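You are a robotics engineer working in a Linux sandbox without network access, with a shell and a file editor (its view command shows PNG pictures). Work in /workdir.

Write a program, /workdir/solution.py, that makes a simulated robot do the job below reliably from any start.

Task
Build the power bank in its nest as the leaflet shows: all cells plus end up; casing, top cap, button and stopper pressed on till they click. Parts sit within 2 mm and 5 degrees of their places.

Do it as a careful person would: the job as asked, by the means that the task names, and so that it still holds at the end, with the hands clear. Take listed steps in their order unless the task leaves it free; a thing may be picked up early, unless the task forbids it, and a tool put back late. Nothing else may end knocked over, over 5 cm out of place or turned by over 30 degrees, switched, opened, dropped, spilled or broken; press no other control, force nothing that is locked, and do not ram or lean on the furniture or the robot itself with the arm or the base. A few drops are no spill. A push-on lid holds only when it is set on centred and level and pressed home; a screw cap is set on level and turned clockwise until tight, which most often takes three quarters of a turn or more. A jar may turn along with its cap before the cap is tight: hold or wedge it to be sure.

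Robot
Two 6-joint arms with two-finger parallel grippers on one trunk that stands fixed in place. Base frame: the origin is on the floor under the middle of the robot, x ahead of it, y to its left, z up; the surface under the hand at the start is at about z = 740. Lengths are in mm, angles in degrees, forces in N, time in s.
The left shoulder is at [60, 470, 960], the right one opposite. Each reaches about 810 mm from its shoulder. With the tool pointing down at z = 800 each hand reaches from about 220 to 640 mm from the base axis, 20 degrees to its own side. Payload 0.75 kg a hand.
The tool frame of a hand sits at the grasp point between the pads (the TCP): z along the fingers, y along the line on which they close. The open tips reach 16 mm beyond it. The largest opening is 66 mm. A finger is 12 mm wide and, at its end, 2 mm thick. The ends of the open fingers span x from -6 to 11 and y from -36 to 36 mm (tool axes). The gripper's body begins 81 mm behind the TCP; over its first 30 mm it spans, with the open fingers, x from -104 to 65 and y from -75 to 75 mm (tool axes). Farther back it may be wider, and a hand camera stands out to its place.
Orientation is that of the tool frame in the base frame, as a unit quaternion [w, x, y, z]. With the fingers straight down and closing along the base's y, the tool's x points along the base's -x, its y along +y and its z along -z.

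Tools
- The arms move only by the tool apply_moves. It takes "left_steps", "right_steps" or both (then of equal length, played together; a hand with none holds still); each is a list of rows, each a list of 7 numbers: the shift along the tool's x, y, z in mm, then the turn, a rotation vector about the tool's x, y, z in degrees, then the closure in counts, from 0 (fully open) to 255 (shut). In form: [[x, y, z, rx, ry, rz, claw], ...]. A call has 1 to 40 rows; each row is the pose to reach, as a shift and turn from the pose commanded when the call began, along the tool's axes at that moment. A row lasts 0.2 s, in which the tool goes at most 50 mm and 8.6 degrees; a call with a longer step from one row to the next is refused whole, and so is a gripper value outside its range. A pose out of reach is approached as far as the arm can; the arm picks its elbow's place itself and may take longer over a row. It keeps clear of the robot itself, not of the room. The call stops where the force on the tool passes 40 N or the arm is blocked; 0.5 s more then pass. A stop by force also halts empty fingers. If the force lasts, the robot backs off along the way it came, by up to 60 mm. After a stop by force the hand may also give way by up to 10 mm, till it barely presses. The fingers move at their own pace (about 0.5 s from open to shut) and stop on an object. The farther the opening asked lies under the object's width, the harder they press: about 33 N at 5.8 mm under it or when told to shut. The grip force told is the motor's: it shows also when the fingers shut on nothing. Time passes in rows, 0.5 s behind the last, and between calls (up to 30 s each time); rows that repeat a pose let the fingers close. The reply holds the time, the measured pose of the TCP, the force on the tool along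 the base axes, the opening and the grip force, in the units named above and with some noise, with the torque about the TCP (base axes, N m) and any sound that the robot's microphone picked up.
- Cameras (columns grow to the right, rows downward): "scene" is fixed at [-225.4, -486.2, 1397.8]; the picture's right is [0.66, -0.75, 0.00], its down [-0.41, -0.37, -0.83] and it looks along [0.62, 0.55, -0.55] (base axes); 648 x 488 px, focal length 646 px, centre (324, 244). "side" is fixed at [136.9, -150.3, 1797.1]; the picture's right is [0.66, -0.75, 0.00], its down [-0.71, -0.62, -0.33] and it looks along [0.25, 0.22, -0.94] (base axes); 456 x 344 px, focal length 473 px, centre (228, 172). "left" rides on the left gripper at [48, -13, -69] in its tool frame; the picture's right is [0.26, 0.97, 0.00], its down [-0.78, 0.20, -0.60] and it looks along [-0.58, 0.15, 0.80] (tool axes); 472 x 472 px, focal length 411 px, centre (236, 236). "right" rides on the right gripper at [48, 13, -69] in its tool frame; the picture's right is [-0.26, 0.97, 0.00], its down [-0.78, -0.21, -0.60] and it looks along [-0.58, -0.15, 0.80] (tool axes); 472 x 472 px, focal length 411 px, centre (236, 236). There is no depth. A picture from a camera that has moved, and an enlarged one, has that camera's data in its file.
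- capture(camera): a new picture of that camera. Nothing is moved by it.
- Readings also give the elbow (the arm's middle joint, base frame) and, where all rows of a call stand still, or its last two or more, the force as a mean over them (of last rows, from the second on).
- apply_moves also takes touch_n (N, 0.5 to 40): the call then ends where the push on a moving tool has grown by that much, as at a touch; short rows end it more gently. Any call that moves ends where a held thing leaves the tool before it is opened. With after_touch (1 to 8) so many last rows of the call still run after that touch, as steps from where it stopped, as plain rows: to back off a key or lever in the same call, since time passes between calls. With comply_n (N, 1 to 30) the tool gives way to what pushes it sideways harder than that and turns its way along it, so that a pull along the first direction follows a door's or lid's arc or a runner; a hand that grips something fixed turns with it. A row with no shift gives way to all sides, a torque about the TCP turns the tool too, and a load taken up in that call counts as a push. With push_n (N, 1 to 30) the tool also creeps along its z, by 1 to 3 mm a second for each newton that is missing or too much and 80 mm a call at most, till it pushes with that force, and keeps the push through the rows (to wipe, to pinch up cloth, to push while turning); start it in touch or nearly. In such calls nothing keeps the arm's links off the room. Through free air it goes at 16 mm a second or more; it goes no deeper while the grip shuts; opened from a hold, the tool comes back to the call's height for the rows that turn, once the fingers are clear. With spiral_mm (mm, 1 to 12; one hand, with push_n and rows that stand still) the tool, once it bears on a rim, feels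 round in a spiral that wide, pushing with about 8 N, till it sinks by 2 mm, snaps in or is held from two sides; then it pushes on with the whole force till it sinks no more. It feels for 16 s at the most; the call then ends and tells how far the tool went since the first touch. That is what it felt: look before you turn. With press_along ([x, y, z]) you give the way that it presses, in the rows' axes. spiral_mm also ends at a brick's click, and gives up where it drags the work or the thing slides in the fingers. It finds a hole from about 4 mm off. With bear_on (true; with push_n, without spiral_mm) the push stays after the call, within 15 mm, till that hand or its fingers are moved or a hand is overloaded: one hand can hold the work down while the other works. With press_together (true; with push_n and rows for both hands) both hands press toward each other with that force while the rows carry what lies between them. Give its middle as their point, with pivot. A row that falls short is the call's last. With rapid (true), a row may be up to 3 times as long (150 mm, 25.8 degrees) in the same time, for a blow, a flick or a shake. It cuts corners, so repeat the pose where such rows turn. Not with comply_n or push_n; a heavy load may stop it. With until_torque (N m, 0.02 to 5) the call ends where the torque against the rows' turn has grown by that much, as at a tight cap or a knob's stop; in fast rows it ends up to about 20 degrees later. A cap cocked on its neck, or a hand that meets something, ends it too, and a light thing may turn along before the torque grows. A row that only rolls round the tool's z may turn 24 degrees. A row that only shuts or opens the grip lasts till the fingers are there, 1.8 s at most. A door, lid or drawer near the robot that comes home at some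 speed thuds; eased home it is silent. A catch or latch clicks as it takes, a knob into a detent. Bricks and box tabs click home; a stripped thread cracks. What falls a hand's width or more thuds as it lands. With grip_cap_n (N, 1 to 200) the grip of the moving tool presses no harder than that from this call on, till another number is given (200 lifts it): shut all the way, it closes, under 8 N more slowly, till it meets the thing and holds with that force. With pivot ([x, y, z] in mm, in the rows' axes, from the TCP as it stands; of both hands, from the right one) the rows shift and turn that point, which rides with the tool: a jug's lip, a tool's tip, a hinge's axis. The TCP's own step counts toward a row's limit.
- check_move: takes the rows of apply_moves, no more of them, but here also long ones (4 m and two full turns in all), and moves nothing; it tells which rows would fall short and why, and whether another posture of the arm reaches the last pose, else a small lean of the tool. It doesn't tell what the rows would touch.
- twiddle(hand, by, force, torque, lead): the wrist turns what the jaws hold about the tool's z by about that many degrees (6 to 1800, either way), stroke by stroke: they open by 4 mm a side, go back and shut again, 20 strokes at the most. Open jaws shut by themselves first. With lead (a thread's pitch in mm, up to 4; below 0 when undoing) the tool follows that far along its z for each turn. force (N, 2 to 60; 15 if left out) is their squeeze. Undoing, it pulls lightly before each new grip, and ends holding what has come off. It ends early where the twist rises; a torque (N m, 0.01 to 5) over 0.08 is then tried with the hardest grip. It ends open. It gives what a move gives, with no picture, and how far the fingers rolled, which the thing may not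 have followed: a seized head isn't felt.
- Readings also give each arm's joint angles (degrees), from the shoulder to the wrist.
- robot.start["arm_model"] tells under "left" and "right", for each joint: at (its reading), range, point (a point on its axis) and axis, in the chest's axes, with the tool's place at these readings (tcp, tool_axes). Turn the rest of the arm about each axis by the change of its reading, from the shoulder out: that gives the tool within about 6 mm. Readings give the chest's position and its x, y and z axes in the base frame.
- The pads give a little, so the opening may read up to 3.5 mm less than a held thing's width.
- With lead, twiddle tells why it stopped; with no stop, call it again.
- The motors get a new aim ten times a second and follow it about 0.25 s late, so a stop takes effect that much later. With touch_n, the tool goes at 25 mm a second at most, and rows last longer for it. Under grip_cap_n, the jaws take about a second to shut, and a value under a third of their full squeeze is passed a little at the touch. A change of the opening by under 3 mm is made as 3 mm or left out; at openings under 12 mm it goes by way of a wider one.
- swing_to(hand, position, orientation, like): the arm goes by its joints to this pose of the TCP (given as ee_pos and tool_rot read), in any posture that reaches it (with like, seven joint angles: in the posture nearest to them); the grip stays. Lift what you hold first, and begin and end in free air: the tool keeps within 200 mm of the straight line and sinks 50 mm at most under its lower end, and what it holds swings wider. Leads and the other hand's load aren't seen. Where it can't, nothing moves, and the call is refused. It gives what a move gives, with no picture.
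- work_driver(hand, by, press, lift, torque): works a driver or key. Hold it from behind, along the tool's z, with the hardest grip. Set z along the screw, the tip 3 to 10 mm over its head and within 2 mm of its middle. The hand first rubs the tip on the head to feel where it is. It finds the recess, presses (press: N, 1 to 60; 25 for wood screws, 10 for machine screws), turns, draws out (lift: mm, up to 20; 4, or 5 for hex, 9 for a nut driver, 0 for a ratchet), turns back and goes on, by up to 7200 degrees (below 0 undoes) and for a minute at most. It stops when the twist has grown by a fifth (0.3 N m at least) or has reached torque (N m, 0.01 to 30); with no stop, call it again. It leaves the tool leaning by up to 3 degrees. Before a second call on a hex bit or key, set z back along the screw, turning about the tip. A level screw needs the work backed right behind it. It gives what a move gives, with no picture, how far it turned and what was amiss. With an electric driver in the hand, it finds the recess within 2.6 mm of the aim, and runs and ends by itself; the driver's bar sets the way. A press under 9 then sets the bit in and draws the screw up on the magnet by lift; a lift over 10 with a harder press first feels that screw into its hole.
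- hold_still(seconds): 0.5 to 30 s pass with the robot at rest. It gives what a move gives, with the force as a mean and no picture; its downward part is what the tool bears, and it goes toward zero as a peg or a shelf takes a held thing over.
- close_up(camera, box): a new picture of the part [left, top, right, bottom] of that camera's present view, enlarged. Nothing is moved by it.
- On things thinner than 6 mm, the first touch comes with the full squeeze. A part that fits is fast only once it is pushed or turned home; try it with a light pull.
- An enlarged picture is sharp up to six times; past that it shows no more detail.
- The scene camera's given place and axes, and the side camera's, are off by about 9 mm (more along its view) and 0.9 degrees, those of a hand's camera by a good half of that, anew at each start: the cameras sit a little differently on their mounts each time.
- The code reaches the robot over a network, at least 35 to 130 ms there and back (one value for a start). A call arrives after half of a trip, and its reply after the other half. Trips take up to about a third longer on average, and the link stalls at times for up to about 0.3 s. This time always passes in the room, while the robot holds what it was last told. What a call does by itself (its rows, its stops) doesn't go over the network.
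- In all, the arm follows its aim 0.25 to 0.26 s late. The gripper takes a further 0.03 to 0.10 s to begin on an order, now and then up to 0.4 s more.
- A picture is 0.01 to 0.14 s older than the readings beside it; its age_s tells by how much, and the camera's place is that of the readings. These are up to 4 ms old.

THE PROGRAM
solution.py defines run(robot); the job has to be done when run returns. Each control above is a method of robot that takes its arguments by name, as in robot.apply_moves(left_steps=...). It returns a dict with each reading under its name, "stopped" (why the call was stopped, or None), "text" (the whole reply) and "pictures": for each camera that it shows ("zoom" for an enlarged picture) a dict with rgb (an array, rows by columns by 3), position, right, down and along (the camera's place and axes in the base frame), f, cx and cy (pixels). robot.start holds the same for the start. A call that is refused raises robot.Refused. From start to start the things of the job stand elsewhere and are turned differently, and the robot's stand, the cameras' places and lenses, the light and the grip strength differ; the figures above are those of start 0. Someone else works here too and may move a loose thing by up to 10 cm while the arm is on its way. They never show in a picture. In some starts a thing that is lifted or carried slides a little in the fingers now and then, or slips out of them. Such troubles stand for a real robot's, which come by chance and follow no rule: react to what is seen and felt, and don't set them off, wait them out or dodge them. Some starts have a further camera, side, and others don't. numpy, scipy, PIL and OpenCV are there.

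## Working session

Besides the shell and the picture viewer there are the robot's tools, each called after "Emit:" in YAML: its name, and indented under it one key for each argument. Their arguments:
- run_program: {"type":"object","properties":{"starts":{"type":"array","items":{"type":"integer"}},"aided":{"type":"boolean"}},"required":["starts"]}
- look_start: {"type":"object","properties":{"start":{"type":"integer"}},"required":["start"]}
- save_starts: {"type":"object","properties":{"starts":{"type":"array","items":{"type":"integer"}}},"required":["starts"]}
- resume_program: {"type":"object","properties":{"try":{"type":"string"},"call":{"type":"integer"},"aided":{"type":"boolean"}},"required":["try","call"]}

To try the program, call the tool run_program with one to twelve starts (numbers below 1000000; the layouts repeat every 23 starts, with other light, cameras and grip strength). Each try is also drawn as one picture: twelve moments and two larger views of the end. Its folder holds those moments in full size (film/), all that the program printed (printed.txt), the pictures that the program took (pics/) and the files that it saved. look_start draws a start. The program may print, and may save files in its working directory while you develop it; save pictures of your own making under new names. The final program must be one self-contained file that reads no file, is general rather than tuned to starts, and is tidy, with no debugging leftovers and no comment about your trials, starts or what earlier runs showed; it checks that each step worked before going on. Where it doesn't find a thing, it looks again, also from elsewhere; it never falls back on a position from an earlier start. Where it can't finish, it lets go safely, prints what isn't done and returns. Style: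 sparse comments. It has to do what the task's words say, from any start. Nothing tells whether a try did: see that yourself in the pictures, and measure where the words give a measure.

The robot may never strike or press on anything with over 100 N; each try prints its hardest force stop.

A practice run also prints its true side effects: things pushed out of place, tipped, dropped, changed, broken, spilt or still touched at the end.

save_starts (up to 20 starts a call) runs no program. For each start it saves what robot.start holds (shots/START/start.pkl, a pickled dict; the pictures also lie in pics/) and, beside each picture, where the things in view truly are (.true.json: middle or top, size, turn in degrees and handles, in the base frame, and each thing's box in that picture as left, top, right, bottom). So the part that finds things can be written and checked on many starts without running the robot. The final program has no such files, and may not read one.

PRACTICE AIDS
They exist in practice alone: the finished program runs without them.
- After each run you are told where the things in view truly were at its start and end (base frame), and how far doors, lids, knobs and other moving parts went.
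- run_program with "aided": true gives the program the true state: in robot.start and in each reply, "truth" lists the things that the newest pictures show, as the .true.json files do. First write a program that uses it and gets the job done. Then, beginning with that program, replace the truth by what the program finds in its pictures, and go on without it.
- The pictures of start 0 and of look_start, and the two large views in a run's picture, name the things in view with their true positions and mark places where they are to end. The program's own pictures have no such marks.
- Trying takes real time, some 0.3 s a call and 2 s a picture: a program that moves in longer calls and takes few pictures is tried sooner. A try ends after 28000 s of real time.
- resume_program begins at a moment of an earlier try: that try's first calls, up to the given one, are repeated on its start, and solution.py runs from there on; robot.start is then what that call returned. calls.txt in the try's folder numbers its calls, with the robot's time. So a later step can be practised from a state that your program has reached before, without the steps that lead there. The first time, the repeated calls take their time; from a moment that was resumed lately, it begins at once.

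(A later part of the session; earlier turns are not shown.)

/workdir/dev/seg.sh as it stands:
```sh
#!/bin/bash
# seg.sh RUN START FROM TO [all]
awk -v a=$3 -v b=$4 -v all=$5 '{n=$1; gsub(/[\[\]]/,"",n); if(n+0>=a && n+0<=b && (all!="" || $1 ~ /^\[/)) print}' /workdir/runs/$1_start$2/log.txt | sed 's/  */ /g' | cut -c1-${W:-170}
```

```bash
cd /workdir; W=120 dev/seg.sh 037 78 690 716 all | grep -v stack; W=120 dev/seg.sh 037 88 596 620 all| grep -v stack;  W=120 dev/seg.sh 037 72 648 672 all| grep -v stack; grep -h "snap" runs/037_start*/log.txt | sed 's/.*F \[/[/' | cut -c1-40 | tr '\n' ';'
```

```text
 690 t1016 r n4 [493.1, -31.6, 871.6] F [0.9, 1.0, 2.5] w 0.0 26.2 
[690] DIP
 691 t1017 r n2 [493.3, -32.1, 870.0] F [-4.7, -3.2, 0.6] w 0.0 25.6 
[691] DIP
 692 t1018 r n2 [493.4, -32.1, 867.6] F [2.1, 1.6, 1.4] w 0.0 25.1 
[692] DIP
 693 t1019 r n2 [493.7, -31.9, 866.7] F [2.4, 2.0, 2.1] w 0.0 26.1 
 694 t1021 r n4 [493.8, -32.2, 866.0] F [0.6, -0.5, 8.1] w 0.0 25.7 
 695 t1022 r n4 [493.2, -32.6, 865.1] F [7.4, 6.1, 16.4] w 0.0 26.1 
 696 t1024 r n4 [493.1, -32.7, 863.9] F [1.4, 3.0, 21.7] w 0.0 25.6 
 697 t1025 r n4 [493.0, -32.7, 863.7] F [6.3, 8.0, 29.4] w 0.0 26.0 
 698 t1026 r n4 [493.0, -32.7, 863.5] F [11.7, 10.1, 35.6] w 0.0 26.1 
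 699 t1028 r n4 [492.7, -32.8, 864.9] F [-6.2, -4.9, 2.7] w 0.0 25.3 
[699] PRESSED top cap False
 700 t1030 r n6 [491.2, -46.3, 901.9] F [8.0, 7.3, -1.7] w 0.0 25.8 EXTRA heard: snap
[700] BUILT top cap 13 sim 1030 real 1526 cpu 125 mem 456
[700] PICK button right cost 2.6 last at [-0.8 0. 6.8] z [-0.38 0. -0.92] 26.8 26.8
 701 t1038 r n40 [604.8, -290.7, 833.4] F [7.7, 2.4, -2.1] w 66.0 0.1 
 702 t1040 r n5 [606.9, -317.6, 826.8] F [7.4, 3.0, -2.4] w 66.0 0.0 
 703 t1041 r n0 [607.8, -317.6, 827.4] F [1.6, 0.8, -0.5] w 66.0 0.0 
[704] locate button s0.62 n78 moved [ 1. 0.4 -0.5 -0.8 -1.9 0. ] [ 631.5 -272.5 745.2] yaw -177.0 tilt 2.1 TRUE [634, -2
 705 t1042 r n6 [616.6, -278.2, 781.5] F [-7.7, -3.2, 1.1] w 66.0 0.1 
 707 t1044 r n1 [617.0, -277.8, 781.9] F [2.8, 0.9, -0.1] w 26.9 0.1 
 708 t1046 r n5 [625.2, -278.3, 762.0] F [-6.5, -2.3, 2.2] w 26.9 0.1 
 709 t1046 r n1 [625.4, -278.0, 761.9] F [3.5, 1.4, -0.1] w 26.9 0.1 
 710 t1047 r n1 [625.3, -278.0, 761.8] F [-2.8, -1.3, 0.0] w 26.9 0.0 
 711 t1048 r n1 [626.8, -278.0, 762.3] F [4.5, 1.2, -0.9] w 26.9 0.0 
 712 t1049 r n1 [625.3, -278.3, 761.8] F [1.2, -0.1, -0.4] w 26.9 0.1 
 713 t1049 r n1 [625.3, -278.1, 761.9] F [-2.0, -0.7, -1.0] w 26.9 0.0 
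 714 t1050 r n1 [626.3, -278.9, 762.2] F [1.4, 0.0, -0.4] w 26.9 0.0 
 715 t1051 r n1 [625.4, -278.3, 761.9] F [0.3, 0.5, -1.8] w 26.9 0.0 
 716 t1052 r n1 [626.2, -277.9, 762.4] F [3.3, 1.7, -0.3] w 11.5 32.8 {'grip_cap_n': 200}
[716] GRIPPED 11.5 32.8 want 12.8
 596 t910 l n2 [489.4, 125.4, 858.9] F [-5.7, 5.2, 1.7] w 0.0 23.5 
[596] DIP
 597 t911 l n2 [490.1, 124.9, 859.0] F [2.0, -1.8, 5.9] w 0.0 23.2 
 598 t912 l n4 [490.2, 124.9, 858.7] F [2.5, -3.0, 10.6] w 0.0 23.5 
 599 t914 l n4 [489.6, 125.0, 857.4] F [5.1, -3.8, 17.8] w 0.0 23.7 
 600 t915 l n4 [489.6, 125.0, 857.2] F [3.6, -1.9, 24.2] w 0.0 23.3 
 601 t917 l n4 [489.2, 125.3, 857.0] F [2.2, -2.1, 31.8] w 0.0 23.0 
 602 t918 l n4 [489.2, 125.3, 857.0] F [3.8, -1.9, 34.1] w 0.0 23.6 
 603 t920 l n4 [489.6, 125.2, 857.7] F [3.2, -1.4, 7.8] w 0.0 23.4 
[603] PRESSED top cap False
 604 t922 l n6 [489.3, 125.5, 898.2] F [-0.8, 0.2, -4.1] w 0.0 23.0 EXTRA heard: snap
[604] BUILT top cap 13 sim 922 real 1427 cpu 89 mem 273
[604] PICK button left cost 2.5 last at [-0.3 0. 6.6] z [-0.13 0. -0.99] 26.8 26.8
 605 t930 l n40 [385.9, 9.9, 873.1] F [-1.3, 2.2, 1.3] w 65.9 0.1 
 606 t932 l n8 [372.4, -1.9, 831.1] F [1.3, -1.8, 2.3] w 65.9 0.1 
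 607 t933 l n0 [372.7, -2.3, 831.0] F [0.1, 0.0, -0.6] w 65.9 0.0 
[608] locate button s0.65 n87 moved [ 1. 0.3 -0.1 -1.1 -2.9 0. ] [392.8 37.2 745.3] yaw 166.8 tilt 3.1 TRUE [396, 39, 74
 609 t935 l n6 [384.5, 38.1, 786.5] F [6.1, -7.4, -2.5] w 65.9 0.1 
 611 t937 l n1 [384.8, 37.6, 786.7] F [1.3, -2.8, -0.4] w 27.1 0.0 
 612 t938 l n5 [387.9, 36.2, 763.9] F [-4.7, 6.2, 1.4] w 27.1 0.1 
 613 t939 l n1 [387.9, 35.7, 763.8] F [-0.2, -1.1, -0.8] w 27.1 0.0 
 614 t940 l n1 [388.1, 36.3, 763.7] F [-3.3, 3.1, -0.5] w 27.1 0.1 
 615 t941 l n1 [388.1, 36.3, 763.8] F [-1.0, 1.5, -1.1] w 27.1 0.1 
 616 t942 l n1 [388.1, 36.3, 763.7] F [0.6, -1.5, -0.3] w 27.1 0.1 
 617 t943 l n1 [388.2, 36.8, 763.6] F [0.2, -1.0, -0.4] w 27.1 0.1 
 618 t944 l n1 [388.9, 36.2, 763.9] F [2.2, -2.8, 0.3] w 11.5 32.9 {'grip_cap_n': 200}
[618] GRIPPED 11.5 32.9 want 12.8
 619 t946 l n5 [389.7, 35.4, 788.7] F [-1.1, 1.2, -3.9] w 11.5 33.0 
[620] locate button s0.51 n109 moved [-0.8 0.3 -0.8 0.1 -0. 0. ] [393.2 36.2 769.6] yaw 169.7 tilt 3.9 TRUE [397, 38, 77
 648 t973 l n1 [489.9, 74.4, 862.8] F [-0.9, 0.2, -1.8] w 0.0 22.4 
[648] DIP
 649 t974 l n2 [490.0, 73.7, 861.7] F [2.8, -1.9, 1.8] w 0.0 22.7 
 650 t975 l n4 [488.6, 74.8, 857.3] F [-1.0, 1.2, 6.9] w 0.0 22.3 
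 651 t976 l n4 [489.2, 74.8, 855.9] F [6.9, -5.1, 18.4] w 0.0 22.2 
 652 t978 l n4 [488.3, 75.1, 856.1] F [-3.4, 3.0, 18.9] w 0.0 22.7 
 653 t979 l n4 [488.8, 75.0, 855.8] F [4.1, -4.4, 30.8] w 0.0 22.6 
 654 t981 l n4 [488.6, 75.1, 855.7] F [9.0, -9.1, 36.8] w 0.0 22.2 
 655 t982 l n4 [488.7, 75.1, 856.3] F [-4.7, 3.8, 4.9] w 0.0 22.6 
[655] PRESSED top cap False
 656 t984 l n5 [489.0, 84.4, 893.9] F [-1.1, 0.8, -4.5] w 0.0 22.6 EXTRA heard: snap
[656] BUILT top cap 13 sim 984 real 1480 cpu 83 mem 270
[656] PICK button right cost 2.8 last at [-1. 0. 6.9] z [-0.5 0. -0.87] 26.8 26.8
 657 t987 r n13 [495.9, -189.9, 825.7] F [-9.1, -4.2, 0.8] w 65.7 0.0 
 658 t988 r n0 [495.7, -189.6, 827.1] F [-1.4, 0.1, 0.3] w 65.7 0.0 
[659] locate button s0.70 n79 moved [-1.4 -1.6 -3.1 -0.7 -0.4 -0. ] [ 438.8 -221.4 749.4] yaw -26.5 tilt 0.8 TRUE [447, 
 660 t990 r n6 [465.3, -223.6, 779.1] F [8.1, 3.1, -2.6] w 65.7 0.0 
 662 t992 r n1 [464.8, -223.7, 778.7] F [-2.7, -0.7, -0.7] w 27.0 0.0 
 663 t993 r n5 [456.2, -217.6, 761.6] F [0.8, -0.3, 1.8] w 27.0 0.1 
 664 t995 r n1 [456.4, -217.1, 762.9] F [-4.4, -1.2, 0.6] w 11.8 32.8 {'grip_cap_n': 200}
[664] GRIPPED 11.8 32.8 want 12.8
 665 t996 r n5 [454.9, -217.8, 786.2] F [6.9, 2.9, -3.3] w 11.8 33.0 
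[666] locate button s0.66 n79 moved [ 0.2 -0. 0.4 0.2 0.3 -0. ] [ 439. -221.4 777.2] yaw -26.2 tilt 0.9 TRUE [446, -217,
 667 t1000 l n15 [251.0, 437.4, 989.6] F [3.9, -1.2, 1.8] w 66.1 0.0 
 668 t1009 r n40 [445.4, 46.2, 922.3] F [1.2, 0.9, 0.3] w 11.8 33.0 
 669 t1010 r n4 [444.3, 44.7, 879.5] F [0.5, 1.4, 1.8] w 11.8 33.0 
 670 t1011 r n0 [443.4, 44.4, 879.1] F [-2.8, -3.2, -1.9] w 11.8 33.1 
[671] locate button s0.56 n79 moved [-0.1 0.2 -0.3 -0.1 0.1 0. ] [452.7 37.2 865. ] yaw -150.5 tilt 0.2 TRUE [457, 42, 8
[671] LOOK button h [23.] off [[1.4, 1.4], [-33.6, -33.6]]
 672 t1013 r n4 [478.3, 44.7, 878.5] F [-5.6, -8.0, 0.6] w 11.8 33.0 
[9.2, -8.1, 23.1] w 28.1 32.7  EXTRA hea;[-1.1, 0.8, -4.5] w 0.0 22.6  EXTRA hear;[6.6, -5.6, 8.6] w 0.0 26.1  EXTRA heard;[-4.7, 3.9, 12.2] w 0.0 26.4  EXTRA hear;[11.0, 10.2, 22.5] w 28.3 32.9  EXTRA he;[8.0, 7.3, -1.7] w 0.0 25.8  EXTRA heard;[5.9, 4.4, 9.6] w 0.0 22.2  EXTRA heard:;[7.4, 6.6, 16.2] w 0.0 25.9  EXTRA heard;[8.9, -8.6, 24.9] w 28.1 33.2  EXTRA hea;[10.8, -8.9, 22.1] w 0.0 26.4  EXTRA hea;[0.9, -0.4, 7.0] w 0.0 25.8  EXTRA heard;[-5.2, 1.5, 18.0] w 0.0 25.9  EXTRA hear;[7.6, -4.0, 19.3] w 28.2 33.0  EXTRA hea;[6.4, -4.6, 23.0] w 0.0 24.9  EXTRA hear;[4.3, -4.2, 10.3] w 0.0 25.9  EXTRA hear;[7.3, 8.9, 13.7] w 28.1 33.0  EXTRA hear;[7.1, 6.8, 16.6] w 0.0 25.8  EXTRA heard;[5.4, 4.5, 8.5] w 0.0 26.2  EXTRA heard:;[1.3, -2.0, 14.6] w 0.0 25.8  EXTRA hear;[7.4, -6.0, 22.7] w 28.1 33.0  EXTRA hea;[-0.8, 0.2, -4.1] w 0.0 23.0  EXTRA hear;[5.1, -3.3, 17.6] w 0.0 25.9  EXTRA hear;[5.2, -2.5, 18.0] w 0.0 25.4  EXTRA hear;[7.3, 8.4, 15.6] w 28.3 29.9  EXTRA hear;[-2.2, -0.3, 13.7] w 0.0 24.3  EXTRA hea;[5.2, 5.5, 18.0] w 0.0 21.2  EXTRA heard;[1.5, 3.1, 15.4] w 0.0 22.6  EXTRA heard;[10.1, -8.7, 27.6] w 28.1 30.1  EXTRA he;[5.0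, -5.2, 14.7] w 0.0 23.7  EXTRA hear;[-6.2, 4.1, 4.9] w 0.0 21.6  EXTRA heard;[6.9, -6.6, 17.4] w 0.0 23.4  EXTRA hear;
```

```bash
cd /workdir; wc -l src/*.py; cat src/l_work.py
```

```text
   106 src/a_head.py
    89 src/b_mesh.py
   144 src/c_parts.py
   224 src/d_vision.py
    38 src/e_kin.py
   119 src/f_arm.py
    80 src/g_calib.py
   391 src/h_find.py
   276 src/i_plan.py
   188 src/j_rig.py
   303 src/k_job.py
   912 src/l_work.py
  2870 total


# ---------------------------------------------------------------- the steps of the leaflet

# A rim that a part meets at some height over its seat: the play there along and across the nest,
# how hard the part may be rubbed about on it, and whose rim it is.
Gate = collections.namedtuple('Gate', 'height play rub guide', defaults=(0, None))


class Step:
    """A part, what it goes on, its seat there, the gates on the way and how far off its seat it can sit.

    The fingertips can land at the height rim over the seat; the part may then still be spare too high.
    A flat part goes in at a slope (a turn about its own axes), one end or one long edge first.
    """

    def __init__(self, kind, base, seat, gates, loose=(0.35, 0.35), rim=-99, spare=0, slope=(0, 0, 0), clicks=False):
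        self.kind, self.base, self.seat, self.gates, self.loose = kind, base, pose(seat), gates, loose
        self.rim, self.spare, self.slope, self.clicks = rim, spare, np.array(slope, float), clicks


STEPS = [
    Step('bottom cap', 'nest', (0, 0, 0), [Gate(8.7, (0.6, 1.0), 4.5)], (0.5, 1.2)),
    Step('green plate', 'bottom cap', (0, 0, 4), [Gate(7, (1.0, 0.3))], rim=7, spare=2, slope=(0, 9, 0)),
    Step('black holder', 'bottom cap', (0, 0, 5.6), [Gate(5.4, (0.45, 0.45), 4.5)], rim=5.4, spare=1.5),
    *[Step('cell', 'black holder', (k * PITCH, 0, 0.8), [Gate(11.2, (0.6, 0.6))], (0.65, 0.65)) for k in range(-2, 3)],
    Step('orange holder', 'black holder', (0, 0, 56.1), [Gate(9.1, (0.7, 0.7), 2.2, 'cell')], (0.65, 0.65)),
    Step('red plate', 'orange holder', (0, 0, 10.25), [Gate(4.75, (0.55, 1.3))], rim=0, spare=4.6, slope=(14, 0, 0)),
    Step('board', 'orange holder', (0, 0, 11.85), [Gate(3.15, (0.55, 1.3))], slope=(12, 0, 0)),
    Step('casing', 'bottom cap', (0, 0, 4), [Gate(73, (0.8, 0.8), 0, 'orange holder'), Gate(13.6, (0.9, 0.9), 7.5, 'black holder'),
                                             Gate(7, (0.7, 0.7), 7.5)], (0.2, 0.2), clicks=True),
    Step('top cap', 'casing', (0, 0, 76.8), [Gate(5.2, (0.55, 0.55), 4.5)], (0.2, 0.2), rim=5.2, spare=2.2, clicks=True),
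    Step('button', 'top cap', (32, 0, 5.15), [Gate(4.9, (0.6, 0.6), 3)], rim=4.85, spare=2.2, clicks=True),
    Step('stopper', 'top cap', (-28, 0, 4.8), [Gate(5.2, (0.6, 0.6), 3)], rim=5.2, spare=2.2, clicks=True),
]
INSET = 2.5  # how far inside its gate the lower side of a sloping part comes down
PUSHES, RUBS = (8, 15, 22, 28, 33), (1.5, 2.2, 3, 4.5, 6, 7.5)
# Where a gate may truly be, from where the pictures have it.
BIASES = 0.3 * np.array(list(itertools.product(range(-8, 9), repeat=2)))


def sloped(kind, T, slope):
    """The pose T with one side raised, the other still on its level."""
    R = rot(slope)
    return T @ pose(np.abs(R[2, :2]) @ SHAPES[kind].hi[:2] * EZ, R)


def backed(T, distance):
    return T @ pose((0, 0, -distance))


def passing(offsets, play):
    """How likely a part at each of the offsets is to pass a gate, for each bias."""
    return np.exp(-0.5 * norm((offsets[:, None] - BIASES) / play) ** 2)


def feet_of(mesh):
    """The corners of a long part's underside, or the middle of a short one's."""
    return np.array([(x * mesh.hi[0], y * mesh.hi[1], 0) for x, y in CORNERS]) if mesh.hi[0] > 45 else np.zeros((1, 3))


class Stack:
    """How the parts built in, the arms and the load stand to the nest, from all pictures of one step.

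    Each has a nudge about a common origin; a part's nudge also moves what it carries, an arm's is its trim.
    """

    LOAD = -3

    def __init__(self, job, origin):
        self.job, self.origin, self.things, self.seen_from = job, pose(origin), [job.nest, *job.built], {}
        self.home, count = [thing.T for thing in self.things], len(self.things) + 3
        self.links, self.mean, self.cov = np.eye(count), np.zeros((count, 6)), np.eye(6 * count).reshape(count, 6, count, 6) * 1e-4
        for k, thing in enumerate(job.built, 1):
            self.links[k] += self.links[self.things.index(job.part(thing.step.base))]
            along, across = thing.step.loose
            self.cov[k, :, k] = self.here(thing.T, (along, across, 0.15), (0.3, 0.15, 0.8 * across))
        self.free = self.cov.copy()

    def here(self, T, shift, turn):
        """The covariance about the origin for a doubt along and about the axes of T."""
        A = np.c_[np.eye(6, 3), twists(T[:3, 3], np.eye(3), self.origin[:3, 3])]
        return A @ spread(shift, turn, T[:3, :3]) @ A.T

    def number(self, arm):
        return self.job.arms.index(arm) - 2

    def motion(self, nudge):
        return nudged(self.origin, nudge) @ inv(self.origin)

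    def motion_of(self, things):
        return self.motion(np.mean([self.links[self.things.index(thing)] @ self.mean for thing in things], 0))

    def place(self, nudges, shots=()):
        for thing, home, nudge in zip(self.things, self.home, self.links @ nudges):
            thing.T = self.motion(nudge) @ home
        for arm in self.job.arms:
            arm.trim = self.motion(nudges[self.number(arm)])
        for shot in shots:
            shot.place()

    def jog(self, arm):
        """A touch may have shifted the parts within their play, and bent the arm."""
        self.cov += 0.4 * self.free
        self.cov[self.number(arm), :, self.number(arm)] += spread(0.45, 0.1)

    def loosen(self):
        """Forgets how the parts lie within their play."""
        self.mean[:self.LOAD] = 0
        self.cov += 3 * self.free

    def search(self, shots, guides):
        """A first guess of the nudges that are still in much doubt, one after the other."""
        nudges = self.mean.copy()
        tasks = [(self.number(shot.arm), things, [shot], share)
                 for shot in shots for things, share in ((self.things, 1), (self.things[:1], 0.3))]
        for k in sorted({*range(1, len(self.things))[:1], *map(self.things.index, guides)} - {0}):
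            tasks.append((k, list(itertools.compress(self.things, self.links[:, k])), shots, 1))
        self.place(nudges, shots)
        for k, things, some, share in tasks:
            cov = self.cov[k, :, k] * share
            if cov[0, 0] + cov[1, 1] > 0.3:
                group = [(thing.mesh, inv(self.origin) @ thing.T) for thing in things]
                fit = Fit(some, group, self.origin, cov, self.job.hiding(things, some), count=400, rounds=3)
                nudges[k] += np.sign(k) * gap(fit.T, self.origin)
                self.place(nudges, shots)
        return nudges

    def look(self, shots, guides):
        """Takes in new shots; tells for each edge point of the guides and the last part how well it was found."""
        for shot in shots:
            doubt = min(0.05 + 0.08 * np.abs(shot.q - self.seen_from.get(shot.arm, np.inf)).max(), 1.5)
            self.cov[self.number(shot.arm), :, self.number(shot.arm)] += spread((doubt, doubt, doubt / 2), doubt / 5)
            self.seen_from[shot.arm] = shot.q
        nudges, things, links = self.search(shots, guides), list(self.things), self.links.copy()
        holder = next((arm for arm in self.job.arms if arm.load), None)
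        if holder:
            self.job.sight_load(holder, shots)
            things.append(holder.load)
            links[self.LOAD, self.number(holder)] = 1
            self.cov[self.LOAD] = self.cov[:, :, self.LOAD] = 0
            self.cov[self.LOAD, :, self.LOAD] = self.here(holder.tool(), (0.6, 0.4, 0.6), (1, 0.7, 0.5))
        prior = np.linalg.inv(self.cov.reshape(nudges.size, -1))
        for _ in range(2):
            rows = []
            for shot in shots:
                others = [*self.job.hiding(things, [shot]), *shot.fingers()]
                X, u, n, steps, body = visible_edges(shot, [thing.body() for thing in things], others, 1600)
                if len(X):
                    moves = links[body] - self.links[self.number(shot.arm)]
                    J = moves[:, :, None] * edge_jacobian(shot, X, n, self.origin[:3, 3])[:, None]
                    rows.append((J.reshape(len(X), -1), *edge_candidates(shot, u, n, steps, 4), body))
            if not rows:
                raise Trouble('the nest is out of sight')
            J, offset, score, body = (np.concatenate(x) for x in zip(*rows))
            step, found, H = match_edges(J, offset, score, np.zeros(nudges.size), prior, (nudges - self.mean).ravel(),
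                                         (1.6, 1.2, 0.9, 0.7, 0.6), 0.12)
            nudges += step.reshape(-1, 6)
            self.place(nudges, shots)
            if holder:
                holder.load.T = self.motion(step.reshape(-1, 6)[self.LOAD]) @ holder.tool() @ holder.grasp
                holder.grasp = inv(holder.tool()) @ holder.load.T
        nudges[self.LOAD] = 0
        self.mean, self.cov = nudges, np.linalg.inv(prior + H).reshape(self.cov.shape)
        return found[np.isin(body, [things.index(thing) for thing in (*guides, self.things[-1])])]


class Fitting:
    """Puts the part that an arm holds into its seat, while the other arm watches."""

    def __init__(self, job, step, leg):
        self.job, self.rig, self.step, self.leg, self.arm, self.thing = job, job.rig, step, leg, leg.arm, leg.arm.load
        self.place, self.axes, self.gate, self.clicks = job.seat(step), job.nest.T[:3, :3], step.gates[0], job.rig.clicks
        self.stack, self.watcher = Stack(job, self.place[:3, 3] + self.gate.height * EZ), None
        self.corners = feet_of(self.thing.mesh)
        level = apply(leg.end, self.corners)[:, 2]
        self.leading = level < level.min() + 2
        middle = apply(leg.end, self.corners[self.leading]).mean(0)
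        self.uphill = self.axes.T @ unit((leg.end[:3, 3] - middle) * (1, 1, 0)) * step.slope.any()
        self.rise = np.ptp(level)

    def guides(self):
        """The things that make up the present gate."""
        return [thing for thing in self.stack.things if thing.kind == (self.gate.guide or self.step.base)]

    def guided(self, T):
        """A planned pose, moved as the guides have turned out to lie."""
        return self.stack.motion_of(self.guides()) @ T

    def tool_at(self, height, aside=(0, 0, 0)):
        """The tool pose that has the part so high over its place."""
        return self.guided(shifted(self.leg.end, height * EZ + self.axes @ aside)) @ inv(self.arm.grasp)

    def points(self):
        """The part's leading corners in the tool frame."""
        return apply(self.arm.grasp, self.corners[self.leading])

    def offsets(self):
        """How far the leading corners are from their places, in the nest's axes."""
        return (apply(self.arm.tool(), self.points()) - apply(self.tool_at(0), self.points())) @ self.axes

    def height(self):
        return self.offsets()[:, 2]

    def lowest(self):
        """The height at which the fingertips land."""
        tips = apply(self.leg.end @ inv(self.arm.grasp), opened(FINGER_ENDS, self.leg.grasp.width))[:, 2].min()
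        return max(self.place[2, 3] + self.step.rim - tips, 0)

    def scene(self):
        T = self.arm.tool() @ self.arm.grasp if self.arm.load else self.thing.T
        return np.r_[box_of(*self.job.part(self.step.base).body()), box_of(self.thing.mesh, T)]

    def look(self, arm=None, clear=False):
        """Looks with the working hand and the watching hand, or with one hand alone; clear: nothing touches the stack."""
        shots = [self.rig.shot(arm or self.arm)]
        if self.watcher and not arm:
            shots.append(self.rig.shot(self.watcher, self.scene()))
        for _ in range(2):
            found = self.stack.look(shots, self.guides())
            if len(shots) < 2 or len(found) < 100 or found.mean() > 0.12:
                return shots
            self.stack.loosen()
        if clear:
            raise Lost('the %s is not in its place' % self.guides()[0].kind)
        return shots

    def approach(self):
        job, arm, rig = self.job, self.arm, self.rig
        others = [thing for thing in job.built if thing.kind == self.thing.kind]
        away = -4 * sum(np.sign(x) for thing in others if abs(x := (inv(self.place) @ thing.T)[0, 3]) < 1.5 * PITCH)
        tops = [box_of(*thing.body())[:, 2].max() - self.place[2, 3] for thing in self.stack.things if thing not in others]
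        entry = max(self.gate.height, *tops)
        job.travel(arm, arm.joints(reachable(arm, self.tool_at(entry + 21, (away, -32, 0)))))
        rig.anchor(arm)
        self.look()
        rig.line(arm, self.tool_at(entry + 17, (away, 0, 0)), 12)
        rig.line(arm, self.tool_at(entry + 7, (away / 4, 0, 0)), 5)
        self.watcher = job.watch(arm, self.scene())
        if job.check_poles(self.thing, self.look(clear=True)):
            arm.grasp = inv(arm.tool()) @ self.thing.T
            raise Trouble('the cell is upside down')

    def descend(self, height):
        """Goes down in short stretches that keep the part on its line."""
        start = self.height().mean()
        for level in np.linspace(start, height, int(abs(start - height) / 14) + 2)[1:]:
            self.rig.line(self.arm, self.tool_at(level, INSET * self.uphill), 5, free=False)
            if level > height:
                box = apply(self.arm.grasp, box_of(self.thing.mesh, ALONE))
                self.rig.steer(self.arm, self.tool_at(level), box, (1.2, 1.2, 3), 3, self.axes)
        if start - height > 20:
            self.look()

    def try_gate(self, aside):
        """Aims the part at the gate and dips it; where it lands on the rim, feels round. Tells whether it is through."""
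        arm, rig, gate = self.arm, self.rig, self.gate
        depth = max(gate.height - 3.5, self.lowest() - 0.5)
        inside = max(gate.height - 1.9, 0.65 * gate.height + 0.35 * self.lowest())
        q = arm.joints(self.tool_at(gate.height, aside + INSET * self.uphill))
        arc = arm.motion(q, self.points()).mean(0)[:, 1]
        axes = self.axes - np.outer(EZ, arc @ self.axes / arc[2]) * (1, 1, 0)
        tolerance = np.where(self.leading[:, None], (*gate.play, 1.1), (9, 1.4, self.rise / 3.5))
        if rig.steer(arm, arm.tool(q + SHOULDER * 2.5 / arc[2]), apply(arm.grasp, self.corners), tolerance, 10, axes) > 3:
            return False
        rig.dip(arm, self.points().mean(0), self.height().mean() - depth)
        if self.height().max() > inside and gate.rub:
            middle = self.tool_at(self.height().mean(), aside)
            rig.bear(arm, middle, self.points().mean(0), 5)
            for sideways in RUBS:
                if sideways <= gate.rub and self.height().mean() > inside:
                    rig.rub(arm, middle, self.points().mean(0), 5, sideways)
        elif self.height().min() > inside:
            rig.dip(arm, self.points().mean(0), self.height().mean() - depth + 2.2)
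< truncated lines 289-632 >
...rake(thing, leg) else leg
                    if self.rake(thing, waiting):
                        thing.can_wait = False
                        return None
        leg = self.best_leg(due, False)
        if self.rake(due[0], leg):
            return None
        if not leg:
            self.lose(due[0])
        return leg

    def look_over(self, arm, thing, hold):
        """Takes the arm to where it sees the whole thing, near to where it will grip it."""
        room, X = self.room(), box_of(*thing.body())
        is_long = thing.mesh.hi[0] > 45
        shifts = itertools.product((45, 60, 30) if is_long else (0, 20, -15), (0, 20, -20) if is_long else (40, -40, 25, -25), (-55, -80))
        T = reachable(arm, shifted(thing.T @ hold @ pose(list(shifts)), 15 * EZ))
        for share in (0.85, 0.45):
            q = self.viewpoints(arm, T, X, room, share)
            if not len(q):
                q = self.viewpoints(arm, orbit(arm, thing.middle(), (140, 240), (0, 45)), X, room, share)
                q = q[np.argsort(np.abs(q - arm.joints(thing.T @ hold)).max(1))]
            if len(q):
                arm.opening = 66
                return self.travel(arm, q[0], room)
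        self.travel(arm, arm.joints(T[0]), room)

    def pick(self, leg):
        """Takes the thing up, unless a close look shows that the plan no longer holds."""
        arm, rig, thing = leg.arm, self.rig, leg.thing
        thing.T = leg.start
        self.look_over(arm, thing, leg.hold)
        rig.anchor(arm)
        shots = [rig.shot(arm)]
        poses = [thing.T, thing.turned(HALF_TURN)][:1 + (thing.kind in ('board', 'top cap'))]
        cov = spread((2, 2, 1.2), 3 if thing.kind in SMALL else (1, 1, 2))
        fit = max((self.locate(thing, shots, cov, T) for T in poses), key=lambda fit: fit.score)
        if fit.score < LEAST_SCORE / (1 + self.misses(thing)):
            self.lose(thing)
        change, thing.T = gap(fit.T, thing.T), fit.T
        if self.check_poles(thing, shots) or norm(change[:3]) > 5 or norm(change[3:]) > 8:
            return
        near = reachable(arm, backed(thing.T @ leg.hold, 24))
        if norm(gap(near, arm.tool())[3:]) < 10:
            rig.line(arm, near, 18, wait=1)
        else:
            self.travel(arm, arm.joints(near), self.room([thing]))
        shots.append(rig.shot(arm))
        again = self.refit(thing, shots[1:], spread(1, 1))
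        if again.points > 60 and again.score < 0.4 * fit.score:
            self.lose(thing)
        thing.T = self.refit(thing, shots, spread(1, (0.5, 0.5, 1))).T
        self.grasp(leg)

    def grasp(self, leg):
        """Closes the fingers on a thing that they stand just over; a thin plate on the bare table is scraped up."""
        arm, rig, thing = leg.arm, self.rig, leg.thing
        goal, scraped = thing.T @ leg.hold, thing.kind in THIN and apply(leg.grasp.T, FINGER_ENDS)[:, 2].min() > 0
        rig.grip(arm, leg.opening)
        rig.line(arm, backed(goal, 1), 6)
        points = opened(TIPS, leg.opening) if thing.kind in THIN else TIP[None]
        rig.steer(arm, goal, points, (1.5, 1.0, 0.6), 8, levelled(goal, 0)[:3, :3])
        if scraped:
            rig.land(arm, TIP)
        taken = inv(arm.tool()) @ thing.T
        for _ in range(5):
            rig.grip(arm, 0, scraped, grip_cap_n=GRIPS.get(thing.kind, HARD_GRIP))
            if arm.squeeze > 2.5 and arm.width < leg.grasp.width + 1.5:
                break
        if not holds(arm, leg.grasp):
            rig.grip(arm, leg.opening)
            self.withdraw(arm)
            arm.shunned.append(goal)
            self.lose(thing)
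        self.loose.remove(thing)
        arm.load, arm.grasp, self.leg = thing, squared(taken, leg.grasp), leg

    def sight_load(self, arm, shots):
        """Sees how the load sits in the fingers."""
        thing = arm.load
        thing.T = arm.tool() @ arm.grasp
        cov = spread((1, 0.6, 1), (2 if thing.kind in THIN else 0.7, 1.5, 0.8), arm.tool()[:3, :3])
        fit = self.locate(thing, shots, cov, arm.tool() @ squared(arm.grasp, self.leg.grasp))
        if thing.kind in SMALL and fit.score < 0.35:
            fit = max(fit, self.locate(thing, shots, spread(1.2, 6)), key=lambda fit: fit.score)
        if thing.kind == 'cell' and len(shots) > 1 and fit.score < 0.55:
            top = apply(fit.T, 60 * EZ)
            tilted = [pose(top, rot(tilt * arm.tool()[:3, 1])) @ pose(-top) @ fit.T for tilt in (-9, -4.5, 4.5, 9)]
            fit = max([fit] + [self.refit(thing, shots, cov, T) for T in tilted], key=lambda fit: fit.score)
        if fit.points > 60 and fit.score < 0.17:
            self.leg.failures += 2
            raise Trouble('the %s is not seen in the hand' % thing.kind)
        thing.T, arm.grasp = fit.T, inv(arm.tool()) @ fit.T

    def watch(self, worker, X):
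        """Brings the other arm to where it sees the points X, best from the front; None if there is no such place."""
        arm, room, front = self.other(worker), self.room(), bearing(self.nest.T[:3, 1])
        low = Room(self.heights(), np.where(norm(GRID_POINTS - X.mean(0)[:2]) < 62, TABLE, self.heights()))
        for share, leeway, slants in ((0.85, 60, (42, 64)), (0.6, 100, (25, 64)), (0.4, 180, (15, 70))):
            T = np.r_[orbit(arm, X.mean(0), (210, 320 + leeway), slants, (front - leeway, front + leeway), 12000), arm.tool()[None]]
            q = self.viewpoints(arm, T, X, low, share)
            q = q[between_arms(arm, q, worker) > 55]
            sight = X.mean(0) - (arm.tool(q) @ arm.lens())[:, :3, 3]
            rays, hand = unit(sight[:, None] + X - X.mean(0)), apply(worker.tool(), HAND_BALLS[4:, :3]) - X[:, None]
            hidden = (norm(np.cross(rays[:, :, None], hand)) < 0.8 * HAND_BALLS[4:, 3]).any(-1).mean(-1)
            cost = (2 * hidden + norm(sight) / 150 + (np.degrees(np.arcsin(unit(sight * (1, 1, 0)) @ self.nest.T[:3, 0])) / 35) ** 2
                    + ((angle(sight, -EZ) - 54) / 14) ** 2 + np.minimum(np.abs(q - arm.q).max(1), 40) / 60 + strain(q) / 3)
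            for best in q[np.argsort(cost)[:12]]:
                if np.abs(best - arm.q).max() < 0.01:
                    return arm
                try:
                    path = self.rig.course(arm, best, room)
                except Trouble:
                    continue
                if between_arms(arm, path, worker).min() > 30:
                    arm.opening = 66
                    self.rig.follow({arm: path}, wait=1)
                    return arm

    def fingertip(self, path, axes, room):
        """The best way to take the shut fingertips along a path: its cost, the arm, the first tool pose and the point that touches."""
        turns, options = np.array(list(itertools.product(range(0, 360, 15), range(-55, 56, 5))), float), []
        R = about(2, bearing(axes[:, 0]) + turns[:, 0]) @ DOWN @ about(1, turns[:, 1])
        points = TIP + 4.5 * np.outer(np.clip(-R[:, 2, 0] / 0.08, -1, 1), EX)
        T = pose(np.array(path)[:, None] - (R @ points[..., None])[..., 0], R)
        for arm in self.arms:
            cost = rate_tool(arm, T, np.zeros(T.shape[:2]), room)[0].max(0) + (turns[:, 1] / 25) ** 2 + np.abs(R[:, :, 1] @ axes[:, 0])
            cost += np.nan_to_num(np.abs(arm.joints(T[0]) - arm.q).max(1)) / 100
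            options.append((cost.min(), arm, T[0, cost.argmin()], points[cost.argmin()]))
        return min(options, key=lambda option: option[0])

    def hover(self, arm, T):
        arm.opening = 66
        self.travel(arm, arm.joints(reachable(arm, shifted(T, 18 * EZ))))
        self.rig.anchor(arm)

    def set_on(self, arm, T, point):
        """Shuts the fingers and lowers a point on them onto what lies under it at the tool pose T."""
        rig, q = self.rig, arm.joints(T)
        over = arm.tool(q + SHOULDER * 4.8 / arm.motion(q, point[None])[0, 2, 1])
        rig.grip(arm, 0, grip_cap_n=HARD_GRIP)
        rig.line(arm, over, 5)
        rig.steer(arm, over, point[None], (0.7, 0.7, 1), 6)
        rig.land(arm, point)

    def rake(self, thing, leg):
        """Drags a long part to a better place under a fingertip, unless the leg grips it well; tells whether it did."""
        low, high = np.sort(box_of(*thing.body())[:, 2])[[0, -1]] - TABLE
        if leg and not leg.askew or thing.mesh.hi[0] < 45 or self.raked[thing.kind] > 2 or low > 10 or high > 45 or self.in_nest(thing):
            return False
        room = self.room([thing])
        drags = list(drags_of(thing, room))
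        stations = [Station(twins_of(thing.kind, T), norm(end - start) / 80) for start, end, T in drags]
        if stations:
            rate_stations(self.arms, thing.kind, grasps_of(thing.kind), stations, room)
        for k in np.argsort([station.cost.min() for station in stations])[:25]:
            start, end, moved = drags[k]
            cost, arm, T, point = self.fingertip([start, (start + end) / 2, end], thing.T[:3, :3], room)
            if np.isfinite(cost + stations[k].cost.min()):
                self.raked[thing.kind] += 1
                self.hover(arm, T)
                self.set_on(arm, T, point)
                self.rig.dip(arm, point, 3.5)
                thing.T, self.stale = moved, True
                self.rig.line(arm, shifted(arm.tool(), end - start - 3.5 * EZ), 4, free=False)
                self.rig.line(arm, shifted(arm.tool(), 25 * EZ), 6, free=False)
                return True
        return False

    def withdraw(self, arm):
        """Backs an empty hand out the way it came."""
        self.rig.line(arm, reachable(arm, backed(arm.tool(), 40)), 10, free=False)

    def rise(self, arm):
        """Lifts the hand and its load straight up till they are clear of everything under them."""
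        room = self.room()
        need = np.clip(22 - room.over(room.tight, arm.tool(), hand_points(arm)), 0, 110)
        if need > 8:
            self.rig.line(arm, shifted(arm.tool(), max(need, 25) * EZ), 8, free=False)

    def let_go(self, arm, opening, push_on=False):
        """Opens the fingers, with or without a push, and backs away; the load is a loose thing again."""
        thing = arm.load
        thing.T = arm.tool() @ arm.grasp
        if not push_on:
            self.rig.grip(arm, arm.opening)
        arm.load = None
        self.loose.append(thing)
        self.rig.grip(arm, opening, push_on)
        self.withdraw(arm)

    def put_down(self, leg):
        """Sets the load on the table, to be taken again later or in another way."""
        arm, rig, thing = leg.arm, self.rig, leg.thing
        self.travel(arm, arm.joints(reachable(arm, shifted(leg.end, 25 * EZ) @ inv(arm.grasp))))
        self.sight_load(arm, [rig.shot(arm)])
        rig.line(arm, shifted(leg.end, 4 * EZ) @ inv(arm.grasp), 8)
        rig.line(arm, shifted(leg.end, -1.5 * EZ) @ inv(arm.grasp), 2.5, free=False)
        self.let_go(arm, leg.release)
        thing.T = pose((*thing.T[:2, 3], leg.end[2, 3]), leg.end[:3, :3])
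        thing.examined, thing.can_wait = thing.kind not in SMALL, True

    def abandon(self, arm):
        """Opens the hand just over a free spot, or else just over what is under it, whatever it may still hold."""
        heights, T = self.heights(), arm.tool()
        room, points = Room(heights), hand_points(arm)
        drop = apply(T, points)[:, 2].min() - T[2, 3]
        spots = self.spots(heights, 40, (T[:2, 3] + (350, 150 * arm.side)) / 2, most=16)
        for yaw, spot in itertools.product((0, 30, -30, 70, -70), spots):
            low = pose(spot + (4 - drop) * EZ, about(2, yaw) @ T[:3, :3])
            if np.isfinite(strain(arm.joints(low))) and room.over(room.wide, low, points) > 2:
                self.travel(arm, arm.joints(reachable(arm, shifted(low, 25 * EZ))))
                break
        self.rig.line(arm, shifted(arm.tool(), (4 - room.over(room.tight, arm.tool(), points)) * EZ), 6, free=False)
        arm.load, self.stale = None, True
        self.rig.grip(arm, min(arm.width + 20, 66))
        self.rise(arm)

    def deliver(self, leg):
        """Takes the load to its seat or to the table; plans anew if it has slid in the fingers or did not go in."""
        arm, thing = leg.arm, leg.thing
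        self.rise(arm)
        if arm.width < 0.25:
            arm.load = None
            raise Lost('the %s has slipped out' % thing.kind)
        if not holds(arm, leg.grasp) or leg.failures > 3:
            return self.abandon(arm)
        self.sight_load(arm, [self.rig.shot(arm)])
        slide = gap(inv(arm.grasp), leg.grasp.T)
        if leg.failures or self.stale or norm(slide[:3]) > 4 or norm(slide[3:]) > 6:
            due = thing.kind == self.steps_left()[0].kind and not any(map(self.in_nest, self.loose))
            twisted = angle(arm.grasp[:3, :3] @ leg.grasp.T[:3, 1], EY) > 14 and not KINDS[thing.kind].is_round
            self.leg = self.route(thing, aside=not due or twisted or self.stale or leg.failures > 1, held=leg)
            if not self.leg:
                return self.abandon(arm)
            self.leg.failures, leg = leg.failures, self.leg
        leg.failures += 1
        with shunning(arm, leg.end @ inv(arm.grasp)):
            if leg.last:
                Fitting(self, self.steps_left()[0], leg).run()
            else:
                self.put_down(leg)

    def steady(self):
        """Gets an arm that was stopped into free air, where its commanded pose can be set again."""
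        for arm in self.arms:
            if not arm.aim_known:
                self.rise(arm)
                self.rig.anchor(arm)

    def advance(self):
        self.steady()
        unknown = [thing for thing in self.loose if not thing.examined]
        if any(arm.load for arm in self.arms):
            self.deliver(self.leg)
        elif self.stale:
            self.survey()
            self.stale = False
        elif unknown:
            self.examine(unknown[0])
        elif leg := self.choose():
            with shunning(leg.arm, leg.start @ leg.hold):
                self.pick(leg)

    def build(self):
        setbacks = 0
        while self.steps_left() and self.rig.time < PATIENCE:
            try:
                self.advance()
            except Exception as trouble:
                self.stale |= type(trouble) is not Trouble
                setbacks += 1
                if setbacks > 30:
                    raise

    def finish(self):
        """Lets go of anything held and takes both hands clear."""
        self.steady()
        for arm in self.arms:
            if arm.load:
                self.rise(arm)
                self.abandon(arm)
        for arm in sorted(self.arms, key=lambda arm: -arm.tool()[2, 3]):
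            self.park(arm, self.room())


def run(robot):
    job = Builder(robot)
    for stage in (job.build, job.finish):
        try:
            stage()
        except Exception as trouble:
            print('Gave up:', trouble)
    for note in job.doubts + ['the %s is not built in' % step.kind for step in job.steps_left()]:
        print('Not done:', note)
```

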